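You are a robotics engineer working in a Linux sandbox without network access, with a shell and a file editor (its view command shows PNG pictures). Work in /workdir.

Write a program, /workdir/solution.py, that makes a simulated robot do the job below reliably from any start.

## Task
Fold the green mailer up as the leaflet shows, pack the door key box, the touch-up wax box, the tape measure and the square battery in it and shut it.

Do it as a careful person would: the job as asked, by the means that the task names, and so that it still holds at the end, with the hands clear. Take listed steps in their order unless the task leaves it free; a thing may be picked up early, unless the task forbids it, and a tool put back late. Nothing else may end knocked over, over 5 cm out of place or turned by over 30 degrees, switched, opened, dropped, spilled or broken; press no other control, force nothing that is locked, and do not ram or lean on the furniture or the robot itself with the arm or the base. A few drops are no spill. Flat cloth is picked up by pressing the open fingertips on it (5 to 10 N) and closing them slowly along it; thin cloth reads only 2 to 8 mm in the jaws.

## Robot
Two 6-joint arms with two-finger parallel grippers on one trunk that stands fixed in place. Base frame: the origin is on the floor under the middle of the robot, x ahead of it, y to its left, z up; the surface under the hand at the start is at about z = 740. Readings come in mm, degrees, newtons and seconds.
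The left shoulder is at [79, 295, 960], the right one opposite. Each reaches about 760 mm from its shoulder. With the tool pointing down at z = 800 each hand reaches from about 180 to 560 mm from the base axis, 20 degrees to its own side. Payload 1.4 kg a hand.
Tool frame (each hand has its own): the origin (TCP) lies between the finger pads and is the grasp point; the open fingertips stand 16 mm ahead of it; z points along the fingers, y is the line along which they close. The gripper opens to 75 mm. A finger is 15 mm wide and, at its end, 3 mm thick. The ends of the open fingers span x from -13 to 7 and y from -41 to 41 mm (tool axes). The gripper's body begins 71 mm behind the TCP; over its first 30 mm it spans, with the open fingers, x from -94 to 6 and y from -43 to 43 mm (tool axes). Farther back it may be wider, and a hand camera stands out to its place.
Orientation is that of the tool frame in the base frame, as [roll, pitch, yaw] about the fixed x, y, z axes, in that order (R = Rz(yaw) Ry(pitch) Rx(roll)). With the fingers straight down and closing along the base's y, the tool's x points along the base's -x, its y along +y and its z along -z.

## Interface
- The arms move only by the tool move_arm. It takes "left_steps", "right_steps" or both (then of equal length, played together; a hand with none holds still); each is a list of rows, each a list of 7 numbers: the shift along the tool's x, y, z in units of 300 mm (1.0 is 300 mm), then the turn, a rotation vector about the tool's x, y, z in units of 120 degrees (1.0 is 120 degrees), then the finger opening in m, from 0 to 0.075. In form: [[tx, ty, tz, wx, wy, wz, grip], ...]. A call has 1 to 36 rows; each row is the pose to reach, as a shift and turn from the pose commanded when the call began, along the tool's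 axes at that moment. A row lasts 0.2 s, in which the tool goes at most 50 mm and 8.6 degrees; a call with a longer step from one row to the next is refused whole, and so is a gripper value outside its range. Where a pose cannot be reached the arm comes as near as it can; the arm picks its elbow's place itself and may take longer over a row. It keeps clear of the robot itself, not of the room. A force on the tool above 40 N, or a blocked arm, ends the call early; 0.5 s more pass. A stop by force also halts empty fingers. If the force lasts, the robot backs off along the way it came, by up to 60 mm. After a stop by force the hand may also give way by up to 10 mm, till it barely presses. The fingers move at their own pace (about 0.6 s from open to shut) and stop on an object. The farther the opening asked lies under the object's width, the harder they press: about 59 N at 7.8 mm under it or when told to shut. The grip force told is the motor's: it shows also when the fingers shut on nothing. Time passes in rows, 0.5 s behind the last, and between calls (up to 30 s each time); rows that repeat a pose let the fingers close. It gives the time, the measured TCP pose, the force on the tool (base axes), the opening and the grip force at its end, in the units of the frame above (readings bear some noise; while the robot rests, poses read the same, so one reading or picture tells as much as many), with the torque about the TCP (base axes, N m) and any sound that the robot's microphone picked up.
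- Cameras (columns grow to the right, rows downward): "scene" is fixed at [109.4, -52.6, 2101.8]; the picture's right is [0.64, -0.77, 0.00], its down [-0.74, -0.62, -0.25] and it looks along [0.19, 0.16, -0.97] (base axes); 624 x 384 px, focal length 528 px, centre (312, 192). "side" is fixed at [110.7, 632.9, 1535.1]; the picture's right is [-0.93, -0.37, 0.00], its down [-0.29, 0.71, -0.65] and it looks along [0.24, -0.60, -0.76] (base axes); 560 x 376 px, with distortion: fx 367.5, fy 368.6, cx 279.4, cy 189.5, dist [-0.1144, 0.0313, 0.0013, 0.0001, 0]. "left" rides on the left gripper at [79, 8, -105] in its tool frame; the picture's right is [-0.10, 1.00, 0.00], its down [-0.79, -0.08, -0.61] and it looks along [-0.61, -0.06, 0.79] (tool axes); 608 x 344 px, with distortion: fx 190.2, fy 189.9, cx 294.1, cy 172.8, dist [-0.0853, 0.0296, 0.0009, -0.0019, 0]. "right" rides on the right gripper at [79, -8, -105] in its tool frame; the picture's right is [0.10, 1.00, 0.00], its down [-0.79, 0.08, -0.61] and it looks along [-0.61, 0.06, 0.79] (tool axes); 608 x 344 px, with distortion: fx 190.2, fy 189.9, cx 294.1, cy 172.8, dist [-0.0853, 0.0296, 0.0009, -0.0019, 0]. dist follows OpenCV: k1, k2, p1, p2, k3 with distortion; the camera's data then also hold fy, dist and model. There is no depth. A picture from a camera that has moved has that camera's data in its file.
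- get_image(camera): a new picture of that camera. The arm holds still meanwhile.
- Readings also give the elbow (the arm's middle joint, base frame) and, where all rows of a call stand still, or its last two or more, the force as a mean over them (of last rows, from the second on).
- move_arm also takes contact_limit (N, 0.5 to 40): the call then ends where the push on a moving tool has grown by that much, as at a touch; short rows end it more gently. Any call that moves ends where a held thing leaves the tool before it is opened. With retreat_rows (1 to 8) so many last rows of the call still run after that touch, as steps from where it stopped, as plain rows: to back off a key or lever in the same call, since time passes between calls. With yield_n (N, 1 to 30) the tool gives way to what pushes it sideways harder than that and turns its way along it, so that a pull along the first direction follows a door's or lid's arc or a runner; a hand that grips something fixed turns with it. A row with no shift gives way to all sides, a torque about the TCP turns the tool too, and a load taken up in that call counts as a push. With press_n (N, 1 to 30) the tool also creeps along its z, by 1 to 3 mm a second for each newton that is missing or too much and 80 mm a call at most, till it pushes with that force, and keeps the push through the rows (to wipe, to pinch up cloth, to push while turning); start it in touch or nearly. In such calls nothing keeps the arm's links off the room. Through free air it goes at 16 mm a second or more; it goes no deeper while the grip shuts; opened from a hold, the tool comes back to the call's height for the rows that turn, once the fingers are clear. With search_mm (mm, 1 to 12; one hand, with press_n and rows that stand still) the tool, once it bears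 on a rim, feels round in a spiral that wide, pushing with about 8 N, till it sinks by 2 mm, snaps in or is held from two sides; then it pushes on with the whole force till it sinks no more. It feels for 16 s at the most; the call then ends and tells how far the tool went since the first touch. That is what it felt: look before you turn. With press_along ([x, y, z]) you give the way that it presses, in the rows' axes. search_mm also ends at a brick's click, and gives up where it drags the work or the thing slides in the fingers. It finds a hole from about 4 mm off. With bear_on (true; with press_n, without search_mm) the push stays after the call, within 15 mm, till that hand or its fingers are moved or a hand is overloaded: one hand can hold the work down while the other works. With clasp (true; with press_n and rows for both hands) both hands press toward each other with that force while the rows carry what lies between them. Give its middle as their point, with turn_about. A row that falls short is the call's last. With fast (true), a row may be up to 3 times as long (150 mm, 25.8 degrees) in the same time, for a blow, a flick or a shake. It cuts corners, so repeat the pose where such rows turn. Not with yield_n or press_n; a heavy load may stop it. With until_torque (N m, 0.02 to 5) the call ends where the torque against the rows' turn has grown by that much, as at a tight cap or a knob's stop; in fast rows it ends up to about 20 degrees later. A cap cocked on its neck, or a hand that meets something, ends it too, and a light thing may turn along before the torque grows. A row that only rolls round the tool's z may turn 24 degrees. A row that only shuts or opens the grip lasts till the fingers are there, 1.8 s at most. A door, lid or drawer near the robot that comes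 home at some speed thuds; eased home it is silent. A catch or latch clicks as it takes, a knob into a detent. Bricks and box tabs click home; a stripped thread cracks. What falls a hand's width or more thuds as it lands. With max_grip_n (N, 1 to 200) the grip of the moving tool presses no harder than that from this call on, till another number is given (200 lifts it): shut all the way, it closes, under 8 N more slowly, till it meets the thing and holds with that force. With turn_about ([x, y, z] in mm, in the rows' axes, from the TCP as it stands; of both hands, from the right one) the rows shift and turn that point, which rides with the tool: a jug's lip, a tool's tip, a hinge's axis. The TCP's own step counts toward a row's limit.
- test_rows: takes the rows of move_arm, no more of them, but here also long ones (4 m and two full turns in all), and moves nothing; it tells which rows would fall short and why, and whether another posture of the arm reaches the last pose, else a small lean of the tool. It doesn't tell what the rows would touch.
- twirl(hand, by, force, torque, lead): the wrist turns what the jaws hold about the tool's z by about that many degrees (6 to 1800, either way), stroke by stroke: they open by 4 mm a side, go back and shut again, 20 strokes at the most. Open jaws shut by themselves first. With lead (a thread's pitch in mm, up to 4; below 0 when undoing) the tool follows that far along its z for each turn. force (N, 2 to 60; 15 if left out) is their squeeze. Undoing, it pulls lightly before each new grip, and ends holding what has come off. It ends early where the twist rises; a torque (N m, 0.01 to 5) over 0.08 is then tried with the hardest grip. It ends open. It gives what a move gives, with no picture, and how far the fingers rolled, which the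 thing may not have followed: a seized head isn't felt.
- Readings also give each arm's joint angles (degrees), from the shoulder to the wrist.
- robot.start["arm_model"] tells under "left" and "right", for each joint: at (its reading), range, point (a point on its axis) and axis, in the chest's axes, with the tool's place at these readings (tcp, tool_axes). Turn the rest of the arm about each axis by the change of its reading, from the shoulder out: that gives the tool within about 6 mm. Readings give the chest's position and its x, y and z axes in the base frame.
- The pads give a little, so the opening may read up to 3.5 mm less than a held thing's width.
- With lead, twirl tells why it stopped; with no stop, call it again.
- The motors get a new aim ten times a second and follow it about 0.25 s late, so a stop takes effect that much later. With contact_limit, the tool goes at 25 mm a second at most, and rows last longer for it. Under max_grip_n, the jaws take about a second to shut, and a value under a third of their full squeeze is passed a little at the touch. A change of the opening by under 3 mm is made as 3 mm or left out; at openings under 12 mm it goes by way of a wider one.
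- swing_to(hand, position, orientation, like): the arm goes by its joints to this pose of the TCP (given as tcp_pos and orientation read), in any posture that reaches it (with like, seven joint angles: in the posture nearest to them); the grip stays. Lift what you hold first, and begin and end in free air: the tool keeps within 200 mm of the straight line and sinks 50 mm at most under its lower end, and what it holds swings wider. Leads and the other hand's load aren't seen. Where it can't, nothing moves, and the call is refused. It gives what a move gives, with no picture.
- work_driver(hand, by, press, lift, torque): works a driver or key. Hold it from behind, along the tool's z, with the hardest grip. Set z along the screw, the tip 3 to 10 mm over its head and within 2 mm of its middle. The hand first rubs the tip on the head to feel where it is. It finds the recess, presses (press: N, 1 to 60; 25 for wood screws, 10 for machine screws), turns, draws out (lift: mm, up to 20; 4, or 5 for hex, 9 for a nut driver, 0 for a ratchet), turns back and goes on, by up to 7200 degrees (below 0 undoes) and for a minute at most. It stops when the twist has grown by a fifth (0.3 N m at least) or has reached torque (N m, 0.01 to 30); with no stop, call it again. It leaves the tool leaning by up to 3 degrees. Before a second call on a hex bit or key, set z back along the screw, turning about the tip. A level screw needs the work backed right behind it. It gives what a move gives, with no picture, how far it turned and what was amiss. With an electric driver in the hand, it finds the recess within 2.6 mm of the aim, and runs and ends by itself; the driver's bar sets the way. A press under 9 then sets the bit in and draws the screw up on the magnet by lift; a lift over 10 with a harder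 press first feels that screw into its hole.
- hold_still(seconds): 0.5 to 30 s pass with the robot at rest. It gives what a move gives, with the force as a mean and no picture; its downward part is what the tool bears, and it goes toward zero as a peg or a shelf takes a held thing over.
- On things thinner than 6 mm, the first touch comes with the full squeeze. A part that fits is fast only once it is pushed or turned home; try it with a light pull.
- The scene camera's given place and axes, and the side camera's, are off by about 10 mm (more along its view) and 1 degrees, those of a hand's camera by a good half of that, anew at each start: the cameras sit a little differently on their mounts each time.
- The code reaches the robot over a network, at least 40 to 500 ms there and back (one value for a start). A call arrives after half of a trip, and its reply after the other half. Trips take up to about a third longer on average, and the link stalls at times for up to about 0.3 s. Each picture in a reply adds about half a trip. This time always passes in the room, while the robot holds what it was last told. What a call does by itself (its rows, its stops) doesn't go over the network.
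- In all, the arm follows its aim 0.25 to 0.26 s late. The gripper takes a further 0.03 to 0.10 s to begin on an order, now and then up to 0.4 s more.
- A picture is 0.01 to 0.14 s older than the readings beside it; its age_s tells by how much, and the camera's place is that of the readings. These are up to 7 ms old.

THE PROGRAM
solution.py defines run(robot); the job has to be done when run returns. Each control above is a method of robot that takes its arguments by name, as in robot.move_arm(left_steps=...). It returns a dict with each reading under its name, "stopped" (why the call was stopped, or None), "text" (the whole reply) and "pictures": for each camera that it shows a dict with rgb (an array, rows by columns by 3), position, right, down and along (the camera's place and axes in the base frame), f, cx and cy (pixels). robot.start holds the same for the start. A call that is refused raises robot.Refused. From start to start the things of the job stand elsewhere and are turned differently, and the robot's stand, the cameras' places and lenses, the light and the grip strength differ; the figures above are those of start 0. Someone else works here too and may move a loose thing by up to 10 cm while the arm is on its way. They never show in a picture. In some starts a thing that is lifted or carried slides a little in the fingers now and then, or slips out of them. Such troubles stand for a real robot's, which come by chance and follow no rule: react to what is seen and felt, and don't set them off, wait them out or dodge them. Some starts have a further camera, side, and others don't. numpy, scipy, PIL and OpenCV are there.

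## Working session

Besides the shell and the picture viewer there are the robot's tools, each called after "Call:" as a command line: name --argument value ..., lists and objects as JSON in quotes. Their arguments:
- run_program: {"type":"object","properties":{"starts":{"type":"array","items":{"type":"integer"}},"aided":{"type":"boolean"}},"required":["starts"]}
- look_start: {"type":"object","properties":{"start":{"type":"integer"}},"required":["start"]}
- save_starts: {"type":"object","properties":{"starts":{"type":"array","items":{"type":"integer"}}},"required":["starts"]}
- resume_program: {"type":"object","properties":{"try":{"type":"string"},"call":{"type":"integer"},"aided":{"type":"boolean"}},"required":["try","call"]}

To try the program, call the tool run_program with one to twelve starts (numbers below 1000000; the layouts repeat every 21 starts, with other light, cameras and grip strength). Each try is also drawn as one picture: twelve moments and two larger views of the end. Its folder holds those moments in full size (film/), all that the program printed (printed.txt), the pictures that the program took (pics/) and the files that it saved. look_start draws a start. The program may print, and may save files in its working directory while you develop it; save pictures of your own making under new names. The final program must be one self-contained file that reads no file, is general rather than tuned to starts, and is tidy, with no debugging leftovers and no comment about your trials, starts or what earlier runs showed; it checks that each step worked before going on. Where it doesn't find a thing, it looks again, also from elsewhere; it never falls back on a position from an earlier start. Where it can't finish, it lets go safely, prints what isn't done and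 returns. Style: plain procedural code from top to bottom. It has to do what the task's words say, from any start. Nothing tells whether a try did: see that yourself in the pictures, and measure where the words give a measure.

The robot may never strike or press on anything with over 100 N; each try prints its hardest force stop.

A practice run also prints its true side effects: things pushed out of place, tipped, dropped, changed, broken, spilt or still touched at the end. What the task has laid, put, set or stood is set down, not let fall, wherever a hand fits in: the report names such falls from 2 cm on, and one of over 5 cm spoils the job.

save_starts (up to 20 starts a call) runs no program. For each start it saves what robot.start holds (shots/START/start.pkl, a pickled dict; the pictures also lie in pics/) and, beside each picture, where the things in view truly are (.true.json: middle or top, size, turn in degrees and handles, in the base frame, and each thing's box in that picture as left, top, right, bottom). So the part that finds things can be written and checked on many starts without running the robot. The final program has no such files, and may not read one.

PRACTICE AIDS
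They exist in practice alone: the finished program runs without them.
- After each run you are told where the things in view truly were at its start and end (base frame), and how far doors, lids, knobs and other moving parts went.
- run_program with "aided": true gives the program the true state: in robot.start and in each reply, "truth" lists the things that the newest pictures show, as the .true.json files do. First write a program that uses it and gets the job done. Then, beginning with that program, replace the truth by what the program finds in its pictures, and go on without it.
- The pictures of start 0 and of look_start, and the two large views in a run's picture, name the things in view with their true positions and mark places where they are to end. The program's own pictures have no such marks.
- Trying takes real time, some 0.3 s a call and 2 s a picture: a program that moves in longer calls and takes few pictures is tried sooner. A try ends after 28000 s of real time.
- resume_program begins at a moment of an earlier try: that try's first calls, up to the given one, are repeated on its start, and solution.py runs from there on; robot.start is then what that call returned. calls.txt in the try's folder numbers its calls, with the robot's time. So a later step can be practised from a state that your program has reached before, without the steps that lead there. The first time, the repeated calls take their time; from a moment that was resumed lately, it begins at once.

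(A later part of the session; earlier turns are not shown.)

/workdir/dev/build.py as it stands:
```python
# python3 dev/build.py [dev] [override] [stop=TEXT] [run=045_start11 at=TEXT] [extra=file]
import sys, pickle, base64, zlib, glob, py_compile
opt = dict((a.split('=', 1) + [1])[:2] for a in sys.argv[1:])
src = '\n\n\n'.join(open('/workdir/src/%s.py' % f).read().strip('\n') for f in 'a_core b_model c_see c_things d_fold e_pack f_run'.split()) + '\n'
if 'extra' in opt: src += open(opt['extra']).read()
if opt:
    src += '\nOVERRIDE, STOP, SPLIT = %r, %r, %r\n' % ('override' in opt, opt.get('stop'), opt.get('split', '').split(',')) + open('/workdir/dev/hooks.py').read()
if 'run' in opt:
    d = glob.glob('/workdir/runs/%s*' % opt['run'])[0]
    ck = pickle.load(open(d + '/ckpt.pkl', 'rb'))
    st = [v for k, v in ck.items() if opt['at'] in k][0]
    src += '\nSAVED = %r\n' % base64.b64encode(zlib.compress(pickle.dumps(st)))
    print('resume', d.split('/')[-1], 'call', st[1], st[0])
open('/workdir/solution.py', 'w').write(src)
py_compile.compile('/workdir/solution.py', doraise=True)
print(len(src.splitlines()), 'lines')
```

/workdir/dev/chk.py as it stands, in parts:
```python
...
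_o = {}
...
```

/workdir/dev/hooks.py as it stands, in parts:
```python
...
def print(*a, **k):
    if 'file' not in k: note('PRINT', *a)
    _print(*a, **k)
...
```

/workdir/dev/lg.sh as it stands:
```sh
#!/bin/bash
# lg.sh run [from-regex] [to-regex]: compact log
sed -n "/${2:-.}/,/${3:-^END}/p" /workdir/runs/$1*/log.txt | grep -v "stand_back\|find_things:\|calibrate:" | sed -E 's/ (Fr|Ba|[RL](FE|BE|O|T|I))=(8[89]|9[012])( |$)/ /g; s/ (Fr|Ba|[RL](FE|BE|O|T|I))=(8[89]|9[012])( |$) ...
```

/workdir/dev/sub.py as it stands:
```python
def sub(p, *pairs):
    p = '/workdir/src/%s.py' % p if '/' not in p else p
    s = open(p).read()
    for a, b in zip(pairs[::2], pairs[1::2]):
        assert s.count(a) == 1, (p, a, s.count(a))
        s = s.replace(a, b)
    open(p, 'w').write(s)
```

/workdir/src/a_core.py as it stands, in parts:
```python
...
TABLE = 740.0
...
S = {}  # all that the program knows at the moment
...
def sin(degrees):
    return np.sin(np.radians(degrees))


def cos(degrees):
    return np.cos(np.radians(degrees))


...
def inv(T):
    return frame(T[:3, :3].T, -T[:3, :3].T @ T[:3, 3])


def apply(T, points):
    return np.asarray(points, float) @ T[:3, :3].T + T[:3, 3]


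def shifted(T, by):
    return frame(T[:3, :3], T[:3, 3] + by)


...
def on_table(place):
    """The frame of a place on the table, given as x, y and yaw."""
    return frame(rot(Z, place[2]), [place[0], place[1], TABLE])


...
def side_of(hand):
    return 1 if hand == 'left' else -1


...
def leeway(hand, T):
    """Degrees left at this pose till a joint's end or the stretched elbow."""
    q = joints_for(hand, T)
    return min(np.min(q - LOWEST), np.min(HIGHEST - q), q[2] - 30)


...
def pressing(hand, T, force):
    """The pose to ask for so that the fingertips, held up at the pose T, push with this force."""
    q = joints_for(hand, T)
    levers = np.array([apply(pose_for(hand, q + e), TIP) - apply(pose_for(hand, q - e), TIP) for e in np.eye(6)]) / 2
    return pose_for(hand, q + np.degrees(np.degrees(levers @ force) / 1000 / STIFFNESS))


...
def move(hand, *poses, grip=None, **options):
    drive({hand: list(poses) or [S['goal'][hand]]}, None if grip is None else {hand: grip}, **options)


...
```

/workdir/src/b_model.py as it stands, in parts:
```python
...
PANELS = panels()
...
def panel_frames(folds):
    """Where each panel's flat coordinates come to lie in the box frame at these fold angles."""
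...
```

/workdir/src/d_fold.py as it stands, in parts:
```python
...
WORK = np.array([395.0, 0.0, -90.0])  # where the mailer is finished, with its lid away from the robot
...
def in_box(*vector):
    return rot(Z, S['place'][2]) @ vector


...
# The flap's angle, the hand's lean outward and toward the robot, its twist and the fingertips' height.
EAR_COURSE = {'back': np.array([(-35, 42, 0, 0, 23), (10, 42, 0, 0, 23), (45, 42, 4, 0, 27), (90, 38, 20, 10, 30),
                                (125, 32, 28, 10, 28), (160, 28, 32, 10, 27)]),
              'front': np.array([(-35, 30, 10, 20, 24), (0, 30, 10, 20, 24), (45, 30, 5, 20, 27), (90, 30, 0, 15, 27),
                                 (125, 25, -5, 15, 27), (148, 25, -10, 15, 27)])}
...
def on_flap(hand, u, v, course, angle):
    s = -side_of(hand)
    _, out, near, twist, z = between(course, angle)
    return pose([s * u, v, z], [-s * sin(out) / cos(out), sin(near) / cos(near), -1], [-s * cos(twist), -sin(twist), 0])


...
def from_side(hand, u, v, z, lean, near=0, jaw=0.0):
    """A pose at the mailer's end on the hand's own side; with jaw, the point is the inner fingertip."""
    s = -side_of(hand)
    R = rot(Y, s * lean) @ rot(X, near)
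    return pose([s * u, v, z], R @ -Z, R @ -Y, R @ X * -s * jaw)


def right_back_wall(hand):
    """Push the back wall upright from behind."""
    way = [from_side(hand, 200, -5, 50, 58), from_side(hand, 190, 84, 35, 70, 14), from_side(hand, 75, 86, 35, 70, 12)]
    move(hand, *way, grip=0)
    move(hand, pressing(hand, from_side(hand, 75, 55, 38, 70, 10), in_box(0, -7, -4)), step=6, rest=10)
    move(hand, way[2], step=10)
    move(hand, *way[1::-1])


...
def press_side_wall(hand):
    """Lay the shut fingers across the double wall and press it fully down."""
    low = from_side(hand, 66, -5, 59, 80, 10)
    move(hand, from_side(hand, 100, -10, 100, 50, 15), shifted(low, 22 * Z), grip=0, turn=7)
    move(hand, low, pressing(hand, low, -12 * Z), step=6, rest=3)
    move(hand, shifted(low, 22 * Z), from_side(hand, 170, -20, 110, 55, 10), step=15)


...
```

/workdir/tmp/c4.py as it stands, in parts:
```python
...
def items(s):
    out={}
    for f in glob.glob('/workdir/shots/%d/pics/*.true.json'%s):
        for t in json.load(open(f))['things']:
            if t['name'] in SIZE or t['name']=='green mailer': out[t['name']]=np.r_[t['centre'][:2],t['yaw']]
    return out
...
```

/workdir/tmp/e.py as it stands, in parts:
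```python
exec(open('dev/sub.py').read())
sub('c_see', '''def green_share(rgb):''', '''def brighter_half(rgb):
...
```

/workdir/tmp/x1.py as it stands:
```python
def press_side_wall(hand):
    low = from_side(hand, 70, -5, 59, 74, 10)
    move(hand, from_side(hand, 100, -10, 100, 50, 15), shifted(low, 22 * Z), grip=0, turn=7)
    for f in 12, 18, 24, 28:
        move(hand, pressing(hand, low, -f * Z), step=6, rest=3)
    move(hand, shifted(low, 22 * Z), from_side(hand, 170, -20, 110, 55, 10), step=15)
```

```bash
cd /workdir; W=200 dev/lg.sh 052 "ATTEMPT raising" "ATTEMPT closing" | head -90
```

```text
ATTEMPT raising the front and back walls call 212 t423
213 t427 overfold_long_walls:3 l(-21,-123,132) w0 F(0,0,2) r(-16,59,171) w0 F(8,2,-1) box(394,45,180) Fr=78 Ba=24
215 t430 overfold_long_walls:5 l(-21,-123,132) w0 F(1,-1,2) r(-19,24,19) w0 F(-1,1,3) box(394,45,180) Fr=78 Ba=24
216 t434 overfold_long_walls:6 l(-21,-123,131) w0 F(0,-1,1) r(-21,24,2) w0 F(0,0,17) box(394,45,180) Fr=78 Ba=24
217 t437 overfold_long_walls:7 l(-20,-89,37) w0 F(6,-1,1) r(-21,24,2) w0 F(0,0,16) box(394,45,180) Fr=78 Ba=24
218 t442 bend_over:3 l(-19,-24,30) w0 F(0,-3,7) r(-21,24,1) w0 F(-1,1,17) box(394,45,180) Fr=137 Ba=24 RFE=-4 LFE=-4
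219 t445 overfold_long_walls:10 l(-19,-24,30) w0 F(0,-2,7) r(-19,24,18) w0 F(0,0,-3) box(394,45,180) Fr=137 Ba=24 RFE=-5 LFE=-5
220 t451 overfold_long_walls:12 l(-19,-24,30) w0 F(1,-1,6) r(-20,207,36) w0 F(-1,1,2) box(394,44,180) Fr=137 Ba=24 RFE=-4 LFE=-4
221 t456 overfold_long_walls:13 l(-20,-24,30) w0 F(2,-3,6) r(-21,70,56) w0 F(6,5,5) box(394,44,179) Fr=138 Ba=74 RFE=-4 LFE=-4
222 t460 bend_over:3 l(-20,-24,30) w0 F(0,-4,7) r(-21,13,35) w0 F(6,7,11) box(394,44,179) Fr=138 Ba=141 RFE=-4 LFE=-4 LBE=-8
224 t491 overfold_long_walls:16 l(-20,-23,29) w0 F(0,-3,7) r(-21,132,56) w0 F(0,-1,-3) box(394,44,179) Fr=138 Ba=85 RFE=-5 LFE=-5 LBE=-4
225 t495 overfold_long_walls:17 l(-21,-125,57) w0 F(-6,3,-2) r(-21,131,58) w0 F(-1,0,-4) box(393,8,179) Fr=82 Ba=82 RBE=-4 LBE=-4
226 t497 overfold_long_walls:18 l(-24,-142,149) w0 F(-1,1,-3) r(-22,209,121) w0 F(0,-1,-3) box(393,8,179) Fr=82 Ba=82 RBE=-4 LBE=-4
SURVEY 230 (392,13,179) err [-1.3  4.9  0. ] Fr=93/82 Ba=83/82 cpu 2.9
ATTEMPT turning the mailer call 230 t499
231 t506 turn_mailer:2 l(51,-347,158) w75 F(-6,-1,0) box(393,8,179) Fr=82 Ba=82 RBE=-4 LBE=-4
232 t510 turn_mailer:3 r(14,-50,168) w60 F(9,8,-3) box(393,8,179) Fr=82 Ba=82 RBE=-4
233 t511 turn_mailer:4 r(33,-54,80) w60 F(-1,-1,2) box(393,8,179) Fr=82 Ba=82 RBE=-4
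235 t514 turn_mailer:6 r(29,-58,36) w60 F(-1,0,2) box(393,8,179) Fr=82 Ba=82 RBE=-4
236 t515 turn_mailer:7 r(28,-50,31) w2 F(-5,-7,0) box(393,8,180) Ba=79 RBE=-4
237 t522 slide_mailer:5 r(44,42,35) w2 F(-2,-2,-3) box(399,0,-90)^3/3 Ba=79 RBE=-4
238 t524 turn_mailer:10 r(29,-54,34) w50 F(-4,6,-2) box(399,0,-89) Fr=82 Ba=78 RBE=-4
239 t525 turn_mailer:11 r(28,-44,100) w50 F(0,0,-3) box(399,0,-89) Fr=82 Ba=78 RBE=-4
SURVEY 243 (398,-1,-90) err [-0.6 -0.5 -0.4] Fr=86 Ba=79 cpu 1.7
ATTEMPT turning the left ears in call 243 t530
244 t537 take_front:4 r(136,-88,116) w54 F(0,5,0) box(399,0,-89) Fr=82 Ba=78 RBE=-4
245 t539 take_front:5 r(47,-63,81) w54 F(3,-4,1) box(399,0,-89) Fr=82 Ba=78 RBE=-4
247 t541 take_front:7 r(46,-63,37) w54 F(0,0,2) box(399,0,-89) Fr=82 Ba=78 RBE=-4
248 t543 take_front:8 r(45,-56,39) w2 F(1,-6,2) box(398,2,-88) Fr=85 Ba=78 RBE=-4
249 t546 slide_mailer:5 r(43,-57,40) w2 F(-2,5,-1) box(399,2,-89) Fr=85 Ba=78 RBE=-4
250 t548 take_front:12 r(45,-59,36) w2 F(1,2,14) box(397,1,-89) Fr=83 Ba=78 RBE=-4
SURVEY 252 (396,0,-90) err [-1.  -1.3 -0.6] Fr=86/83 Ba=79/78 cpu 0.7
253 t555 fold_ear:6 l(-180,85,74) w0 F(1,0,2) box(397,1,-90) Fr=83 Ba=78 RBE=-4 LBE=-4
254 t557 fold_ear:7 l(-110,82,25) w0 F(0,0,2) box(397,1,-90) Fr=83 Ba=78 LBE=-4
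256 t567 fold_ear:8 l(-85,78,36) w0 F(-13,-1,4) box(405,-12,-96) Fr=83 LBE=20 LW=13 LO=-3
257 t571 fold_ear:9 l(-174,34,52) w0 F(2,-6,3) box(396,-6,-90) Fr=83 LBE=8
258 t573 fold_ear:6 l(-179,-83,75) w0 F(-1,4,-2) box(396,-6,-90) Fr=83 Ba=84 RBE=-4
259 t575 fold_ear:7 l(-109,-85,25) w0 F(-1,-3,4) box(396,-6,-90) Fr=83 Ba=84 RBE=-4
261 t585 fold_ear:8 l(-51,-45,29) w0 F(0,4,-1) box(399,-7,-91) Fr=83 Ba=84 LFE=167 LBE=8
262 t588 fold_ear:9 l(-172,-25,44) w0 F(1,0,-3) box(399,-7,-91) Fr=83 Ba=84 LFE=96 LBE=8
SURVEY 265 (397,-7,-91) err [-1.5 -1.2 -0.2] Fr=85/83 Ba=86/84 LFE=91/96 LBE=11 cpu 1.3
266 t600 fold_ear:6 l(-179,84,74) w0 F(0,-1,2) box(399,-6,-91) Fr=83 Ba=84 RBE=-4 LBE=8
267 t602 fold_ear:7 l(-108,85,28) w0 F(0,1,3) box(399,-6,-91) Fr=83 Ba=84 LBE=8
269 t612 fold_ear:8 l(-50,54,35) w0 F(-2,-2,2) box(399,-6,-91) Fr=83 Ba=62 LFE=96 LBE=160
270 t616 fold_ear:9 l(-173,33,51) w0 F(2,-5,2) box(399,-6,-91) Fr=83 LFE=96 
SURVEY 273 (398,-7,-91) err [-0.9 -0.8 -0.1] Fr=85/83 Ba=64/64 LFE=91/96 LBE=94/92 cpu 1.5
ATTEMPT turning the right ears in call 273 t621
274 t625 release_front:3 r(43,-52,44) w2 F(2,-4,0) box(403,-2,-91)^6/3 Fr=81 Ba=64 LFE=96 RBE=-4 
275 t627 release_front:4 r(43,-55,39) w44 F(3,-5,2) box(404,-2,-91) Fr=81 Ba=65 LFE=96 RBE=-4 
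276 t629 release_front:5 r(134,-76,120) w44 F(-2,3,0) box(404,-2,-91) Fr=81 Ba=65 RBE=-4
SURVEY 280 (404,-2,-91) err [-0.3 -0.  -0.1] Fr=85 Ba=65 LFE=91/96 LBE=94/92 cpu 1.2
281 t639 take_front:4 l(-134,-88,116) w54 F(0,5,-1) box(404,-2,-91) Fr=81 Ba=65 LFE=96 
282 t641 take_front:5 l(-44,-63,81) w54 F(-3,-3,1) box(404,-2,-91) Fr=81 Ba=65 LFE=96 
284 t643 take_front:7 l(-46,-60,38) w54 F(0,1,3) box(404,-2,-91) Fr=81 Ba=65 LFE=96 
285 t645 take_front:8 l(-42,-53,40) w2 F(-2,-4,2) box(408,-4,-91) Fr=83 Ba=66 LFE=96 
286 t647 slide_mailer:5 l(-45,-62,39) w2 F(2,4,-2) box(401,2,-90) Fr=84 Ba=67 LFE=96 
287 t650 take_front:12 l(-46,-56,36) w2 F(-1,2,14) box(401,2,-89) Fr=83 Ba=67 LFE=96 
SURVEY 289 (401,3,-90) err [-0.4  0.8 -0.8] Fr=86/83 Ba=69/67 LFE=91/96 LBE=94/92 cpu 0.7
290 t657 fold_ear:6 r(182,84,73) w0 F(0,0,2) box(401,2,-89) Fr=83 Ba=67 LFE=96 RBE=-4 
291 t658 fold_ear:7 r(110,84,27) w0 F(0,0,2) box(401,2,-89) Fr=83 Ba=67 LFE=96 RBE=-4 
293 t669 fold_ear:8 r(51,53,38) w0 F(2,-4,3) box(401,2,-89) Fr=83 Ba=62 LFE=96 RBE=156 
294 t673 fold_ear:9 r(173,28,47) w0 F(-2,-5,1) box(401,2,-89) Fr=83 LFE=96 
295 t675 fold_ear:6 r(179,-85,76) w0 F(1,3,-2) box(401,2,-89) Fr=83 Ba=64 LFE=96 
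296 t677 fold_ear:7 r(108,-85,25) w0 F(0,-3,4) box(401,2,-89) Fr=82 LFE=96 
298 t687 fold_ear:8 r(52,-47,31) w0 F(0,3,0) box(403,4,-88) Fr=82 Ba=64 RFE=172 LFE=96 
299 t690 fold_ear:9 r(174,-26,45) w0 F(-1,4,-2) box(403,4,-88) Fr=82 RFE=99 LFE=96 
SURVEY 302 (403,5,-89) err [ 0.   1.8 -0.3] Fr=86/82 Ba=64/64 RFE=101/99 LFE=91/96 RBE=86/89 LBE=94/92 cpu 1.4
ATTEMPT closing the right side wall call 302 t695
```

```bash
cd /workdir; for d in runs/050_* runs/049_*; do echo $d $(grep -A14 "ATTEMPT turning the left ears" $d/log.txt | grep -E "SURVEY" | head -1 | grep -oE "Ba=[0-9/]+"); grep -E "fold_ear:8" $d/log.txt | grep -E "\(-?[0-9]+,[0-9]+,[0-9]+\) w0" | cut -c1-140; done
```

```text
runs/050_start0 Ba=80/76
  212 t442 fold_ear:8 l(-52,49,34) w0 F(-2,-4,3) box(397,1,-90) Fr=83 Ba=59 LBE=157
  241 t509 fold_ear:8 r(50,49,34) w0 F(1,-4,2) box(397,0,-89) Fr=83 Ba=61 LFE=97 RBE=158 LBE=90
runs/050_start10 Ba=82/76
  220 t447 fold_ear:8 l(-52,53,38) w0 F(-2,-3,4) box(397,0,-90) Fr=83 Ba=59 LBE=155
  249 t514 fold_ear:8 r(52,49,32) w0 F(2,-4,4) box(397,1,-90) Fr=82 Ba=57 LFE=98 RBE=162 LBE=88
runs/050_start13 Ba=81/75
  217 t450 fold_ear:8 l(-52,50,34) w0 F(-3,-3,2) box(394,1,-90) Fr=84 Ba=56 LBE=155
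  246 t518 fold_ear:8 r(52,51,36) w0 F(3,-3,3) box(394,0,-91) Fr=83 Ba=59 LFE=98 RBE=154 LBE=89
runs/050_start14 Ba=77/74
  211 t466 fold_ear:8 l(-52,52,36) w0 F(-3,-3,2) box(391,2,-90) Fr=84 Ba=61 LBE=154
  240 t537 fold_ear:8 r(51,52,37) w0 F(3,-3,3) box(394,1,-90) Fr=83 Ba=60 LFE=99 RBE=154 LBE=88
runs/050_start16 Ba=79/75
  214 t485 fold_ear:8 l(-50,52,35) w0 F(-2,-4,3) box(395,-1,-90) Fr=83 Ba=58 LBE=159
  243 t560 fold_ear:8 r(52,49,34) w0 F(2,-4,2) box(397,3,-90) Fr=82 Ba=57 LFE=99 RBE=156 LBE=91
runs/050_start2 Ba=79/76
  228 t492 fold_ear:8 l(-51,51,35) w0 F(-3,-4,3) box(389,0,-89) Fr=84 Ba=64 LBE=155
  257 t562 fold_ear:8 r(51,54,38) w0 F(2,-3,4) box(391,1,-90) Fr=84 Ba=59 LFE=99 RBE=154 LBE=88
runs/050_start20 Ba=77/75
  189 t448 fold_ear:8 l(-52,51,36) w0 F(-2,-4,2) box(394,-3,-91) Fr=84 Ba=61 LBE=156
  218 t522 fold_ear:8 r(52,50,34) w0 F(3,-4,1) box(397,1,-90) Fr=82 Ba=62 LFE=99 RBE=155 LBE=90
runs/050_start3 Ba=78/76
  222 t505 fold_ear:8 l(-50,50,36) w0 F(-2,-4,3) box(391,3,-89) Fr=84 Ba=61 LBE=156
  251 t579 fold_ear:8 r(51,51,36) w0 F(3,-3,3) box(395,1,-90) Fr=83 Ba=64 LFE=99 RBE=156 LBE=89
runs/050_start5 Ba=76/75
  241 t466 fold_ear:8 l(-51,52,36) w0 F(-3,-4,4) box(394,0,-89) Fr=83 Ba=60 LBE=154
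  270 t532 fold_ear:8 r(50,50,36) w0 F(2,-4,3) box(396,-1,-90) Fr=83 Ba=62 LFE=98 RBE=156 LBE=88
runs/050_start6 Ba=78/76
  208 t414 fold_ear:8 l(-51,52,35) w0 F(-3,-4,3) box(394,0,-89) Fr=83 Ba=60 LBE=157
  237 t481 fold_ear:8 r(51,51,36) w0 F(3,-4,4) box(397,0,-90) Fr=83 Ba=60 LFE=98 RBE=154 LBE=89
runs/050_start7 Ba=76/74
  253 t568 fold_ear:8 l(-51,54,36) w0 F(-2,-3,2) box(393,2,-89) Fr=83 Ba=58 LBE=156
  282 t642 fold_ear:8 r(52,52,38) w0 F(2,-4,2) box(400,2,-89) Fr=83 Ba=60 LFE=99 RBE=154 LBE=89
runs/050_start9 Ba=78/75
  203 t417 fold_ear:8 l(-51,52,37) w0 F(-2,-2,2) box(395,-3,-90) Fr=83 Ba=60 LBE=155
  232 t483 fold_ear:8 r(51,51,35) w0 F(3,-3,3) box(393,-2,-90) Fr=83 Ba=61 LFE=98 RBE=155 LBE=88
runs/049_start0
runs/049_start1 Ba=77/76
  222 t474 fold_ear:8 l(-52,50,34) w0 F(-3,-4,3) box(396,-2,-90) Fr=83 Ba=61 LBE=154
  251 t543 fold_ear:8 r(51,49,35) w0/27 F(2,-4,3) box(396,0,-90) Fr=83 Ba=60 LFE=98 RBE=157 LBE=88
runs/049_start12 Ba=79/75
  236 t499 fold_ear:8 l(-51,52,37) w0 F(-3,-4,3) box(395,-1,-90) Fr=83 Ba=60 LBE=154
  265 t564 fold_ear:8 r(53,49,33) w0 F(4,-4,1) box(396,0,-90) Fr=82 Ba=61 LFE=98 RBE=156
runs/049_start15 Ba=78/75
  275 t567 fold_ear:8 l(-52,52,34) w0 F(-3,-4,3) box(395,-2,-89) Fr=83 Ba=60 LBE=155
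  304 t633 fold_ear:8 r(50,53,36) w0 F(2,-4,3) box(396,-2,-89) Fr=83 Ba=60 LFE=98 RBE=155 LBE=88
runs/049_start20
runs/049_start3
runs/049_start4 Ba=79/81
  233 t476 fold_ear:8 l(-50,51,35) w0 F(-3,-5,3) box(387,2,-89) Fr=84 Ba=66 LBE=157
  262 t543 fold_ear:8 r(51,56,39) w0 F(2,-3,3) box(392,1,-88) Fr=84 Ba=67 LFE=99 RBE=-12 LBE=89
  275 t586 fold_ear:8 r(51,51,37) w0 F(4,-5,2) box(391,1,-89) Fr=84 Ba=65 RFE=99 LFE=99 RBE=159 LBE=89
runs/049_start7 Ba=79/76
  246 t568 fold_ear:8 l(-51,51,36) w0 F(-2,-4,3) box(394,0,-90) Fr=83 Ba=60 LBE=155
  275 t642 fold_ear:8 r(51,51,37) w0 F(3,-4,3) box(394,1,-90) Fr=83 Ba=61 LFE=99 RBE=155 LBE=89
runs/049_start8 Ba=80/75
  191 t424 fold_ear:8 l(-51,50,36) w0 F(-2,-4,3) box(396,3,-90) Fr=83 Ba=61 LBE=154
  220 t496 fold_ear:8 r(52,51,35) w0 F(3,-4,3) box(395,2,-89) Fr=83 Ba=61 LFE=99 RBE=155
runs/049_start9
```

```bash
cd /workdir; W=200 dev/lg.sh 052 "ATTEMPT closing the right" "ATTEMPT packing" | head -90; cat dev/chk.py | head -80
```

```text
ATTEMPT closing the right side wall call 302 t695
303 t699 roll:3 r(202,-5,109) w0 F(-1,-1,2) box(403,3,-88) Fr=82 Ba=64 RFE=99 LFE=96 
304 t703 right_back_wall:3 r(75,83,37) w0 F(1,-1,4) box(403,3,-88) Fr=82 Ba=65 LFE=96 
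305 t708 right_back_wall:4 r(79,50,28) w0 F(2,10,-2) box(399,1,-91) Fr=83 RFE=99 LFE=96 
306 t710 right_back_wall:5 r(76,88,38) w0 F(0,-6,4) box(399,1,-90) Fr=83 Ba=85 LFE=96 
307 t713 right_back_wall:6 r(197,-3,51) w0 F(2,5,-3) box(399,1,-90) Fr=83 Ba=85 LFE=96 
308 t715 get_under_flap:4 l(-43,-52,67) w2 F(0,0,-3) r(239,-29,25) w0 F(0,0,2) box(403,2,-89)^15/15 Fr=72 Ba=81 RFE=99 LFE=96 
309 t718 get_under_flap:5 r(201,-26,5) w0 F(2,0,3) box(401,7,-89)^15/14 Fr=74 Ba=80 RFE=99 LFE=96 
310 t722 get_under_flap:6 l(-49,-61,36) w2 F(0,-1,15) r(168,-13,41) w0 F(3,4,-3) box(400,10,-87) RFE=99 LFE=96 RO=19 RT=11 RI=10
312 t734 crease_wall_top:4 r(64,-6,62) w0 F(1,-2,13) box(400,12,-87) RFE=99 LFE=96 RBE=98 RT=76 RI=11
313 t738 crease_wall_top:5 r(149,-3,63) w0 F(-2,-6,2) box(400,12,-87) RFE=99 LFE=96 RO=51 RT=42 RI=3
314 t741 right_back_wall:3 r(72,84,37) w0 F(1,0,2) box(400,12,-87) Ba=80 LFE=96 RO=51 RT=42 RI=3
315 t746 right_back_wall:4 r(77,50,30) w0 F(3,12,-1) box(394,8,-91) Ba=80 RFE=99 LFE=96 RO=52 RT=42 RI=3
316 t749 right_back_wall:5 r(76,90,39) w0 F(1,-5,5) box(395,9,-90) Ba=80 LFE=96 RO=51 RT=42 RI=3
317 t752 right_back_wall:6 r(197,-2,50) w0 F(3,7,-3) box(395,9,-90) Ba=80 LFE=95 RO=51 RT=42 RI=3
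318 t753 roll_side_wall:2 r(160,-16,57) w0 F(3,4,-3) box(395,9,-90) RFE=99 LFE=95 RO=51 RT=42 RI=3
319 t756 roll_side_wall:6 r(112,-11,81) w40 F(2,5,-2) box(395,9,-89) RFE=99 LFE=95 RO=61 RT=42 RI=3
320 t758 roll_side_wall:6 r(84,-12,67) w66 F(1,1,2) box(395,9,-89) RFE=99 LFE=95 RO=73 RT=57 RI=6
321 t760 roll_side_wall:6 r(65,-10,49) w72 F(0,4,0) box(395,9,-89) RFE=99 LFE=95 RO=84 RT=72 RI=9
322 t761 roll_side_wall:6 r(62,-6,44) w62 F(1,4,-1) box(396,9,-89) RFE=99 LFE=95 RBE=96 RT=76 RI=16
323 t764 roll_side_wall:6 r(62,-3,38) w55 F(0,-2,-1) box(396,9,-89) Ba=82 RFE=99 LFE=95 RBE=97 RT=83 RI=27
324 t766 roll_side_wall:6 r(65,-3,33) w42 F(1,-4,2) box(396,9,-89) Ba=83 RFE=96 LFE=95 RT=85 RI=46
325 t767 roll_side_wall:6 r(70,-3,30) w28 F(3,-6,4) box(396,9,-89) Ba=83 LFE=95 RT=87 RI=63
326 t769 roll_side_wall:6 r(73,-3,29) w19/4 F(2,-4,3) box(396,9,-89) LFE=95 RT=88 RI=76
327 t770 roll_side_wall:6 r(75,-3,30) w13/11 F(3,-3,3) box(396,9,-89) LFE=95 RT=72 RI=101
328 t772 seat_side_wall:5 r(76,-3,35) w18 F(-5,5,0) box(396,9,-89) LFE=95 RT=75 
329 t774 seat_side_wall:6 r(79,-2,35) w12 F(-6,4,0) box(396,9,-89) LFE=95 RT=72 RI=102
330 t777 seat_side_wall:8 r(77,-5,33) w10 F(9,-4,8) box(397,9,-88) LFE=95 RT=76 RI=105
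331 t778 seat_side_wall:8 r(78,-3,33) w15 F(12,-4,8) box(398,10,-88) LFE=95 RT=84 RI=96 heard: click, click
332 t780 seat_side_wall:9 r(82,-6,33) w20 F(-5,4,-3) box(398,10,-88) LFE=95 RT=83 RI=96
333 t782 seat_side_wall:10 r(85,-6,33) w24 F(-4,2,-2) box(398,10,-88) LFE=95 RT=83 RI=96
334 t783 seat_side_wall:11 r(101,-11,102) w30 F(-3,4,0) box(398,10,-88) LFE=95 RT=83 RI=96
335 t786 press_side_wall:2 r(69,-5,79) w0 F(2,-3,4) box(398,9,-88) LFE=95 RT=83 RI=96
336 t790 press_side_wall:4 r(71,-6,59) w0 F(0,-3,16) box(398,9,-88) LFE=95 RT=88 
337 t792 press_side_wall:4 r(71,-6,56) w0 F(0,-2,20) box(398,9,-88) LFE=95 RT=94 RI=86
338 t795 press_side_wall:4 r(71,-8,54) w0 F(0,0,26) box(398,9,-88) LFE=95 RT=94 RI=86
339 t797 press_side_wall:4 r(72,-9,52) w0 F(-1,1,27) box(398,9,-88) LFE=95 RT=94 RI=86
340 t801 press_side_wall:5 r(167,-16,111) w0 F(-1,-1,-3) box(398,9,-88) LFE=95 RT=94
SURVEY 343 (398,10,-88) err [-0.2  1.2 -0.2] Fr=86/90 Ba=86/88 RFE=101/90 LFE=91/95 RBE=86 LBE=94/92 RT=95 RI=93/85 cpu 1.4
ATTEMPT closing the left side wall call 343 t804
STOPPED
END t804 calls 343
# offline checker: fake robot that follows the goal poses
import sys, inspect
for f in SRC.split(): exec(open('/workdir/src/%s.py' % f).read())
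from scipy.spatial import cKDTree
np.set_printoptions(precision=0, suppress=True, linewidth=200)
_o = {}
for f in 'base cam model vis dbg act clear view'.split(): exec(open('/workdir/dev/%s.py' % f).read(), _o)
short = _o['short']
LEAF = [((646, 148), (546, -260)), ((578, 420), (578, -260))]; SKIP = ()
def leaf_gap(P):
    g = 1e9
    for a, b in LEAF:
        a, b = np.array(a, float), np.array(b, float); t = unit(np.r_[b - a, 0]); n = np.cross(Z, t); up = cos(28) * Z + sin(28) * n; m = np.cross(up, t)
        q = P - np.r_[a, 740]; s, h, d = q @ t, q @ up, q @ (cos(28) * n - sin(28) * Z)
        e = np.hypot(np.maximum(0, np.maximum(-s, s - np.linalg.norm(b - a))), np.maximum(0, h - 300))
        g = min(g, np.where(e > 0, np.hypot(e, d), -d).min())
    return g
NEAR = 12; ROWS = []; QUIET = False; ITEMS_AT = []
def audit(tag, transit, seq):
    worst = {}
    def low(k, v): worst[k] = min(worst.get(k, 1e9), v)
    F = panel_frames(S['folds']); box = on_table(S['place'])
    for st, moving in seq:
        parts = {h: _o['hand_parts'](h, *st[h]) for h in HANDS}
        allp = {h: np.vstack(list(parts[h].values())) for h in HANDS}
        low('pair', cKDTree(allp['left'][::3]).query(allp['right'][::3])[0].min())
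        for h in moving:
            T, w = st[h]; q = joints_for(h, T); H = h[0].upper()
            m = np.r_[np.minimum(q - LOWEST, HIGHEST - q), q[2] - 30]; low(H + ' J%d' % m.argmin(), m.min())
            low(H + ' slab', _o['body_gap'](_o['spheres'](h, T, w)[0])); [low('%s %s~leaf' % (H, k), leaf_gap(P)) for k, P in parts[h].items()]
            if h == 'right':
                c, r = bulk(h, T, w); low('R wall', (c[:, 1] - r).min() + 450)
            for k, P in parts[h].items():
                if k[0] != 'f': low('%s %s~table' % (H, k), P[:, 2].min() - TABLE)
                out = P[(np.abs(P[:, 1]) > 310) & (P[:, 0] > 290)]
                if len(out): low('%s %s~item' % (H, k), out[:, 2].min() - TABLE - 17)
                if transit:
                    for n in PANELS: low('%s %s~%s' % (H, k, short(n)), _o['panel_gap'](P[::2], box @ F[n], PANELS[n][3]))
    lim = lambda k: 15 if 'wall' in k else 8 if ' J' in k else 20 if k == 'pair' else 15 if 'slab' in k or 'leaf' in k else 6 if 'table' in k or 'item' in k else NEAR
    bad = ['%s %.0f' % kv for kv in worst.items() if kv[1] < lim(kv[0]) and not any(k in kv[0] for k in SKIP)]
    if bad and not QUIET: print('  ', tag, '(%d rows):' % len(seq), ', '.join(bad))
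def drive(paths, grips=None, step=25.0, turn=5.0, rest=0, **options):
    rows = in_rows(S['goal'], paths, grips or {}, step, turn); n = len(list(rows.values())[0])
    S['time'] = S.get('time', 0) + 0.2 * (n + rest) + 1.0
    st = [f for f in inspect.stack()[1:5] if f.function not in ('move', 'travel', 'drive')][0]
    seq = [({h: rows[h][i] if h in rows else (S['goal'][h], S['grip'][h]) for h in HANDS}, list(rows)) for i in sorted(set(range(0, n, 2)) | {n - 1})]
    if not QUIET: audit('%s:%d' % (st.function, st.lineno), step >= 40 or st.function in ALWAYS, seq)
    for h in rows: S['goal'][h], S['grip'][h] = rows[h][-1]
ALWAYS = ()
def width(hand): return 70 if inspect.stack()[1].function == 'lift_front_edge' else 3
def where(hand): return S['goal'][hand]
def expect_in_place(): pass
def survey(*a): pass
class Fake:
    def hold_still(s, **k): pass
S.update(robot=Fake(), goal={h: lookout(h) for h in HANDS}, grip=dict.fromkeys(HANDS, 75), astray=set(), clicks=0, folds=dict.fromkeys(FOLDS, 0.0), holder=None, carrying=None)
def show(tag=''):
    _o['SHOTS'].append((tag, panel_frames(S['folds']), on_table(S['place']), {h: _o['hand_parts'](h, S['goal'][h], S['grip'][h]) for h in HANDS}))
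render = _o['render']

def one(tag, h, T, w=0, panels=True):
    print(tag, joints_for(h, T)); audit('     ', panels, [({h: (T, w), other(h): (S['goal'][other(h)], S['grip'][other(h)])}, [h])])
def glance(*a): S['folds']['tuck']=max(S['folds']['tuck'],80); return True

def fingertip(hand): return np.array([0, 0, 30.])
def expect(c, t): pass
```

```bash
cd /workdir; cat tmp/c1.py; grep -n "def hand_parts" -A28 dev/*.py | head -60; grep -n "def panel_gap" -A14 dev/*.py
```

```text
SRC='a_core b_model d_fold'
exec(open('/workdir/dev/chk.py').read())
def st(f,*a):
    print(f.__name__,*a); f(*a)
def back(): stand_back(*[h for h in HANDS if h!=S['holder']])
for h,yaw,y in (('right',0,-45),('left',180,45)):
    S['folds']=dict.fromkeys(FOLDS,0.); S['place']=np.array([360,y,yaw*1.])
    st(lift_front_edge,h); S['folds']['front']=16; st(crease_long_walls,h,np.array([379,y,yaw*1.])); back(); st(overfold_long_walls,h); back(); st(turn_mailer,other(h)); back()
if len(sys.argv)>1: sys.exit()
st(take_front,'right',83); st(fold_ear,'left','back'); st(fold_ear,'left','front'); back(); release_front(); back()
st(take_front,'left',83); st(fold_ear,'right','back'); st(fold_ear,'right','front'); back(); S['folds']['back']=68
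travel('right',from_side('right',200,-5,110,50))
for f in right_back_wall,get_under_flap,crease_wall_top,right_back_wall,roll_side_wall,seat_side_wall,press_side_wall: st(f,'right')
back(); release_front(); back(); st(take_front,'right',90); travel('left',from_side('left',200,-5,110,50))
for f in get_under_flap,crease_wall_top,roll_side_wall,seat_side_wall,press_side_wall: st(f,'left')
back(); st(crease_tuck,'left'); back(); st(fold_wing,'left'); back(); release_front(); back(); st(take_front,'left',90); st(fold_wing,'right'); back(); release_front(); back(); st(shut_lid,'right'); back()
print(S['time'])
dev/view.py:14:def hand_parts(h, T, w):
dev/view.py-15-    P, m = spheres(h, T, w)
dev/view.py-16-    d = {'f+': apply(T, FP + [0, w / 2, 0]), 'f-': apply(T, (FP + [0, w / 2, 0]) * [1, -1, 1]), 'body': apply(T, BODY), 'cam': apply(T, CAMP)}
dev/view.py-17-    for i in [3] + list(range(14, len(SPH))): d['w%d' % i] = P[i] + BALL * SPH_R[i]
dev/view.py-18-    return d
dev/view.py-19-def panel_gap(P, F, shape):
dev/view.py-20-    q = apply(inv(F), P); A = np.array(shape, float); Bb = np.roll(A, -1, 0); E = Bb - A
dev/view.py-21-    t = np.clip(((q[:, None, :2] - A) * E).sum(2) / np.maximum((E * E).sum(1), 1e-9), 0, 1)
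dev/view.py-22-    d = np.linalg.norm(q[:, None, :2] - A - t[..., None] * E, axis=2).min(1)
dev/view.py-23-    cross = ((A[:, 1] > q[:, None, 1]) != (Bb[:, 1] > q[:, None, 1])) & (q[:, None, 0] < A[:, 0] + (q[:, None, 1] - A[:, 1]) * E[:, 0] / np.where(E[:, 1] == 0, 1e-9, E[:, 1]))
dev/view.py-24-    d[cross.sum(1) % 2 == 1] = 0
dev/view.py-25-    return np.hypot(d, np.maximum(np.abs(q[:, 2] - CARD / 2) - CARD / 2, 0)).min()
dev/view.py-26-from scipy.spatial import cKDTree
dev/view.py-27-def check(tag, folds, box=None, near=10, **hands):
dev/view.py-28-    box = S['box'] if box is None else box
dev/view.py-29-    F = panel_frames(folds); out = []; parts = {}
dev/view.py-30-    for h, (T, w) in hands.items():
dev/view.py-31-        P, m = spheres(h, T, w); parts[h] = d = hand_parts(h, T, w)
dev/view.py-32-        out.append('%s m%.0f slab%.0f' % (h[0].upper(), m, body_gap(P)))
dev/view.py-33-        for k, P in d.items():
dev/view.py-34-            g = {n: panel_gap(P, box @ F[n], PANELS[n][3]) for n in PANELS}; g['table'] = P[:, 2].min() - TABLE
dev/view.py-35-            out += ['%s~%s %.0f' % (k, short(n), x) for n, x in g.items() if x < near]
dev/view.py-36-    if len(parts) == 2:
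dev/view.py-37-        t = cKDTree(np.vstack(list(parts['left'].values())))
dev/view.py-38-        g, k = min((t.query(P)[0].min(), k) for k, P in parts['right'].items())
dev/view.py-39-        out.append('pair %.0f(%s)' % (g, k))
dev/view.py-40-    print(tag, '|', ', '.join(out))
dev/view.py-41-    SHOTS.append((tag, F, box, parts))
dev/view.py-42-SHOTS = []
dev/view.py:19:def panel_gap(P, F, shape):
dev/view.py-20-    q = apply(inv(F), P); A = np.array(shape, float); Bb = np.roll(A, -1, 0); E = Bb - A
dev/view.py-21-    t = np.clip(((q[:, None, :2] - A) * E).sum(2) / np.maximum((E * E).sum(1), 1e-9), 0, 1)
dev/view.py-22-    d = np.linalg.norm(q[:, None, :2] - A - t[..., None] * E, axis=2).min(1)
dev/view.py-23-    cross = ((A[:, 1] > q[:, None, 1]) != (Bb[:, 1] > q[:, None, 1])) & (q[:, None, 0] < A[:, 0] + (q[:, None, 1] - A[:, 1]) * E[:, 0] / np.where(E[:, 1] == 0, 1e-9, E[:, 1]))
dev/view.py-24-    d[cross.sum(1) % 2 == 1] = 0
dev/view.py-25-    return np.hypot(d, np.maximum(np.abs(q[:, 2] - CARD / 2) - CARD / 2, 0)).min()
dev/view.py-26-from scipy.spatial import cKDTree
dev/view.py-27-def check(tag, folds, box=None, near=10, **hands):
dev/view.py-28-    box = S['box'] if box is None else box
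dev/view.py-29-    F = panel_frames(folds); out = []; parts = {}
dev/view.py-30-    for h, (T, w) in hands.items():
dev/view.py-31-        P, m = spheres(h, T, w); parts[h] = d = hand_parts(h, T, w)
dev/view.py-32-        out.append('%s m%.0f slab%.0f' % (h[0].upper(), m, body_gap(P)))
dev/view.py-33-        for k, P in d.items():
```

```bash
cd /workdir; head -13 dev/view.py; cat > tmp/c6.py <<'E'
SRC='a_core b_model d_fold'
exec(open('/workdir/dev/chk.py').read())
S['place']=WORK.copy()
def gaps(hand,T,folds):
    F=panel_frames(folds); box=on_table(S['place']); parts=_o['hand_parts'](hand,T,0)
    return min((_o['panel_gap'](P,box@F[n],PANELS[n][3]),k,n) for k,P in parts.items() for n in (hand+' wing','lid'))
def trial(course,hand='left'):
    s=-side_of(hand); out=[]
    for a in np.arange(-35,161,15):
        T=on_flap(hand, 85 + 36 * cos(a) + 6 * sin(a), 58 - 36 * sin(a) + 6 * cos(a), course, a)
        g=min(gaps(hand,T,dict(back=b,front=83)) for b in (72,78,84,90))
        out.append('%d:%.0f%s/%.0f'%(a,g[0],g[1][0],leeway(hand,T)))
    print(' '.join(out))
trial(EAR_COURSE['back'])
for out0,near0,tw0 in ((42,0,0),(52,0,0),(58,0,0),(34,0,0),(42,10,10),(50,10,10),(50,15,20),(50,10,30),(42,15,30),(50,0,30),(50,-10,0)):
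    print(out0,near0,tw0); trial(np.array([(-35,out0,near0,tw0,23),(10,out0,near0,tw0,23),(45,(out0+42)/2,max(near0,4),tw0,27),(90,38,20,max(10,tw0),30),(125,32,28,10,28),(160,28,32,10,27)]))
E
python3 tmp/c6.py
```

```text
def grid(lo, hi, d=6):
    ax = [np.linspace(a, b, max(2, int((b - a) / d) + 1)) for a, b in zip(lo, hi)]
    P = np.stack(np.meshgrid(*ax, indexing='ij'), -1).reshape(-1, 3)
    return P[((P == lo) | (P == hi)).any(1)]
def finger_points():
    out = []
    for z in np.arange(13.5, -70, -3):
        x0 = np.interp(-z, [-13.5, 0, 30, 45, 52], [-3, -16, -35, -60, -88]); t = np.interp(-z, [-13.5, 14, 50], [3, 7, 21])
        out += [(x, y, z) for x in np.linspace(x0, 8, int((8 - x0) / 4) + 2) for y in (0, t * (1 if x > -40 else 0.6))]
    return np.array(out)
FP = finger_points(); BODY = grid([-94, -43, -101], [7, 43, -71]); CAMP = np.vstack([grid([68, -16, -132], [102, 16, -100]), grid([0, -8, -124], [70, 8, -108])])
BALL = np.random.default_rng(0).normal(size=(60, 3)); BALL /= np.linalg.norm(BALL, axis=1)[:, None]
-35:18c/22 -20:22c/23 -5:24c/23 10:25c/23 25:25c/23 40:25c/22 55:31f/23 70:23b/25 85:17b/26 100:19b/24 115:18b/22 130:14b/19 145:9b/18 160:3b/17
42 0 0
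-35:18c/22 -20:22c/23 -5:24c/23 10:25c/23 25:25c/23 40:25c/22 55:31f/23 70:23b/25 85:17b/26 100:19b/24 115:18b/22 130:14b/19 145:9b/18 160:3b/17
52 0 0
-35:31c/24 -20:36c/25 -5:38c/26 10:39c/26 25:36c/25 40:32c/23 55:34f/24 70:26b/26 85:18b/26 100:19b/24 115:18b/22 130:14b/19 145:9b/18 160:3b/17
58 0 0
-35:37f/25 -20:40f/26 -5:43f/27 10:45f/28 25:43c/26 40:37c/24 55:36f/25 70:28b/26 85:18b/26 100:19b/24 115:18b/22 130:14b/19 145:9b/18 160:3b/17
34 0 0
-35:13c/20 -20:14c/21 -5:15c/21 10:15c/21 25:18c/21 40:20c/21 55:28f/22 70:21b/24 85:17b/26 100:19b/24 115:18b/22 130:14b/19 145:9b/18 160:3b/17
42 10 10
-35:15c/34 -20:19c/35 -5:24c/36 10:29c/36 25:35c/35 40:33f/35 55:30b/33 70:21b/30 85:18b/27 100:19b/24 115:18b/22 130:14b/19 145:9b/18 160:3b/17
50 10 10
-35:25c/38 -20:31c/39 -5:36c/39 10:41c/39 25:41f/38 40:37f/37 55:32f/34 70:23b/31 85:18b/27 100:19b/24 115:18b/22 130:14b/19 145:9b/18 160:3b/17
50 15 20
-35:31f/40 -20:36f/40 -5:41f/40 10:42f/40 25:39f/42 40:36f/44 55:28b/44 70:22b/41 85:19b/38 100:17b/31 115:16b/24 130:14b/19 145:9b/18 160:3b/17
50 10 30
-35:30f/39 -20:35f/39 -5:39f/39 10:41f/39 25:38f/41 40:32b/43 55:24b/46 70:20b/50 85:17b/47 100:15b/38 115:15b/27 130:14b/19 145:9b/18 160:3b/17
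42 15 30
-35:21b/49 -20:26b/48 -5:30b/48 10:31b/48 25:30b/48 40:26b/49 55:22b/50 70:20b/49 85:17b/46 100:15b/38 115:15b/27 130:14b/19 145:9b/18 160:3b/17
50 0 30
-35:31f/38 -20:35f/38 -5:39f/38 10:40b/38 25:37b/40 40:31b/42 55:23b/45 70:17b/49 85:17b/47 100:15b/38 115:15b/27 130:14b/19 145:9b/18 160:3b/17
50 -10 0
-35:31c/23 -20:34c/25 -5:36c/25 10:36c/25 25:33c/25 40:30c/23 55:33f/24 70:25b/26 85:17b/26 100:19b/24 115:18b/22 130:14b/19 145:9b/18 160:3b/17
```

```bash
cd /workdir; cat > tmp/c6.py <<'E'
SRC='a_core b_model d_fold'
exec(open('/workdir/dev/chk.py').read())
S['place']=WORK.copy()
def gaps(hand,T,folds):
    F=panel_frames(folds); box=on_table(S['place']); parts=_o['hand_parts'](hand,T,0)
    return [min(_o['panel_gap'](parts[k],box@F[n],PANELS[n][3]) for k in ks for n in (hand+' wing','lid')) for ks in (['cam'],['body','f+','f-'])]+[min(P[:,2].min() for P in parts.values())-TABLE]
def trial(course,hand='left'):
    s=-side_of(hand); out=[]
    for a in np.arange(-35,161,30):
        T=on_flap(hand, 85 + 36 * cos(a) + 6 * sin(a), 58 - 36 * sin(a) + 6 * cos(a), course, a)
        g=np.min([gaps(hand,T,dict(back=b,front=83)) for b in (72,78,84,90)],0)
        out.append('%d: c%.0f b%.0f t%.0f j%.0f v%.0f |'%(a,*g,leeway(hand,T),apply(inv(on_table(S['place']))@T,[85,0,-116])[1]))
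    print(' '.join(out))
trial(EAR_COURSE['back'])
for out0,near0,tw0 in ((44,10,20),(44,10,30),(46,5,30),(46,10,40),(48,5,40),(44,15,30)):
    print(out0,near0,tw0); trial(np.array([(-35,out0,near0,tw0,24),(10,out0,near0,tw0,24),(45,(out0+42)/2,max(near0,4),(tw0+20)/2,27),(90,38,20,10,30),(125,32,28,10,28),(160,28,32,10,27)]))
E
python3 tmp/c6.py
```

```text
-35: c18 b32 t12 j22 v84 | -5: c24 b39 t12 j23 v67 | 25: c25 b40 t13 j23 v44 | 55: c32 b31 t17 j23 v8 | 85: c65 b17 t26 j26 v-39 | 115: c69 b18 t25 j22 v-57 | 145: c68 b9 t24 j18 v-56 |
44 10 20
-35: c19 b26 t13 j45 v24 | -5: c34 b35 t13 j45 v7 | 25: c47 b35 t15 j46 v-12 | 55: c59 b26 t21 j42 v-29 | 85: c67 b18 t26 j29 v-44 | 115: c69 b18 t25 j22 v-57 | 145: c68 b9 t24 j18 v-56 |
44 10 30
-35: c25 b24 t18 j46 v12 | -5: c43 b33 t18 j45 v-5 | 25: c56 b33 t19 j46 v-21 | 55: c64 b24 t23 j46 v-34 | 85: c67 b18 t26 j29 v-44 | 115: c69 b18 t25 j22 v-57 | 145: c68 b9 t24 j18 v-56 |
46 5 30
-35: c26 b26 t12 j43 v21 | -5: c42 b35 t12 j43 v4 | 25: c51 b34 t14 j43 v-12 | 55: c58 b25 t20 j47 v-26 | 85: c66 b17 t26 j29 v-43 | 115: c69 b18 t25 j22 v-57 | 145: c68 b9 t24 j18 v-56 |
46 10 40
-35: c37 b23 t20 j44 v2 | -5: c55 b32 t20 j43 v-14 | 25: c66 b32 t20 j44 v-30 | 55: c68 b23 t23 j48 v-39 | 85: c67 b18 t26 j30 v-45 | 115: c69 b18 t25 j22 v-57 | 145: c68 b9 t24 j18 v-56 |
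48 5 40
-35: c38 b27 t14 j41 v10 | -5: c55 b34 t14 j41 v-6 | 25: c62 b33 t15 j42 v-21 | 55: c63 b24 t20 j46 v-31 | 85: c66 b18 t26 j30 v-44 | 115: c69 b18 t25 j22 v-57 | 145: c68 b9 t24 j18 v-56 |
44 15 30
-35: c30 b23 t20 j47 v2 | -5: c48 b32 t20 j46 v-14 | 25: c63 b33 t21 j47 v-31 | 55: c70 b25 t23 j45 v-42 | 85: c68 b19 t26 j29 v-46 | 115: c69 b18 t25 j22 v-57 | 145: c68 b9 t24 j18 v-56 |
```

```bash
cd /workdir; cat > tmp/e1.py <<'E'
exec(open('dev/sub.py').read())
sub('d_fold', "[(-35, 42, 0, 0, 23), (10, 42, 0, 0, 23), (45, 42, 4, 0, 27), (90, 38, 20, 10, 30),", "[(-35, 44, 8, 24, 23), (10, 44, 8, 24, 23), (45, 43, 10, 20, 27), (90, 38, 20, 10, 30),",
"from_side(hand, 75, 55, 38, 70, 10), in_box(0, -7, -4))", "from_side(hand, 75, 56, 38, 70, -2), in_box(0, -7, -4))",
"low = from_side(hand, 66, -5, 59, 80, 10)", "low = from_side(hand, 70, -5, 59, 74, 10)",
"pressing(hand, low, -12 * Z), step=6, rest=3)\n    move(hand, shifted(low, 22", "pressing(hand, low, -16 * Z), step=6, rest=3)\n    move(hand, shifted(low, 22")
E
python3 tmp/e1.py; python3 tmp/c1.py 2>&1 | sed -n '/^take_front right 83/,/^get_under_flap left/p' | cut -c1-200
```

```text
take_front right 83
fold_ear left back
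fold_ear left front
take_front left 83
fold_ear right back
   fold_ear:230 (3 rows): R w15~leaf 14
fold_ear right front
right_back_wall right
   right_back_wall:266 (7 rows): R body~leaf 8
   right_back_wall:267 (6 rows): R w15~leaf -1, R body~table -7
   right_back_wall:268 (4 rows): R w15~leaf 4, R body~table -1
   right_back_wall:269 (5 rows): R body~leaf 8
get_under_flap right
crease_wall_top right
   crease_wall_top:286 (17 rows): R body~table 1
right_back_wall right
   right_back_wall:266 (7 rows): R body~leaf 8
   right_back_wall:267 (6 rows): R w15~leaf -1, R body~table -7
   right_back_wall:268 (4 rows): R w15~leaf 4, R body~table -1
   right_back_wall:269 (5 rows): R body~leaf 8
roll_side_wall right
seat_side_wall right
   seat_side_wall:307 (3 rows): pair 17
   seat_side_wall:307 (4 rows): pair 17
   seat_side_wall:308 (7 rows): pair 19
   seat_side_wall:307 (4 rows): pair 18
   seat_side_wall:308 (7 rows): pair 19
   seat_side_wall:307 (4 rows): pair 16
   seat_side_wall:308 (7 rows): pair 19
press_side_wall right
   press_side_wall:318 (8 rows): R body~table -4
take_front right 90
get_under_flap left
```

```bash
cd /workdir; cat > tmp/e1.py <<'E'
exec(open('dev/sub.py').read())
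sub('d_fold', "from_side(hand, 75, 56, 38, 70, -2), in_box(0, -7, -4))", "from_side(hand, 75, 55, 42, 68, 2), in_box(0, -7, -4))")
E
python3 tmp/e1.py; python3 tmp/c1.py 2>&1 | sed -n '/^right_back_wall/,/^get_under_flap right/p' | head -6 | cut -c1-200
python3 dev/build.py dev
```

```text
right_back_wall right
   right_back_wall:266 (7 rows): R body~leaf 8
   right_back_wall:267 (6 rows): R body~table 2
   right_back_wall:269 (5 rows): R body~leaf 8
get_under_flap right
right_back_wall right
1775 lines
```

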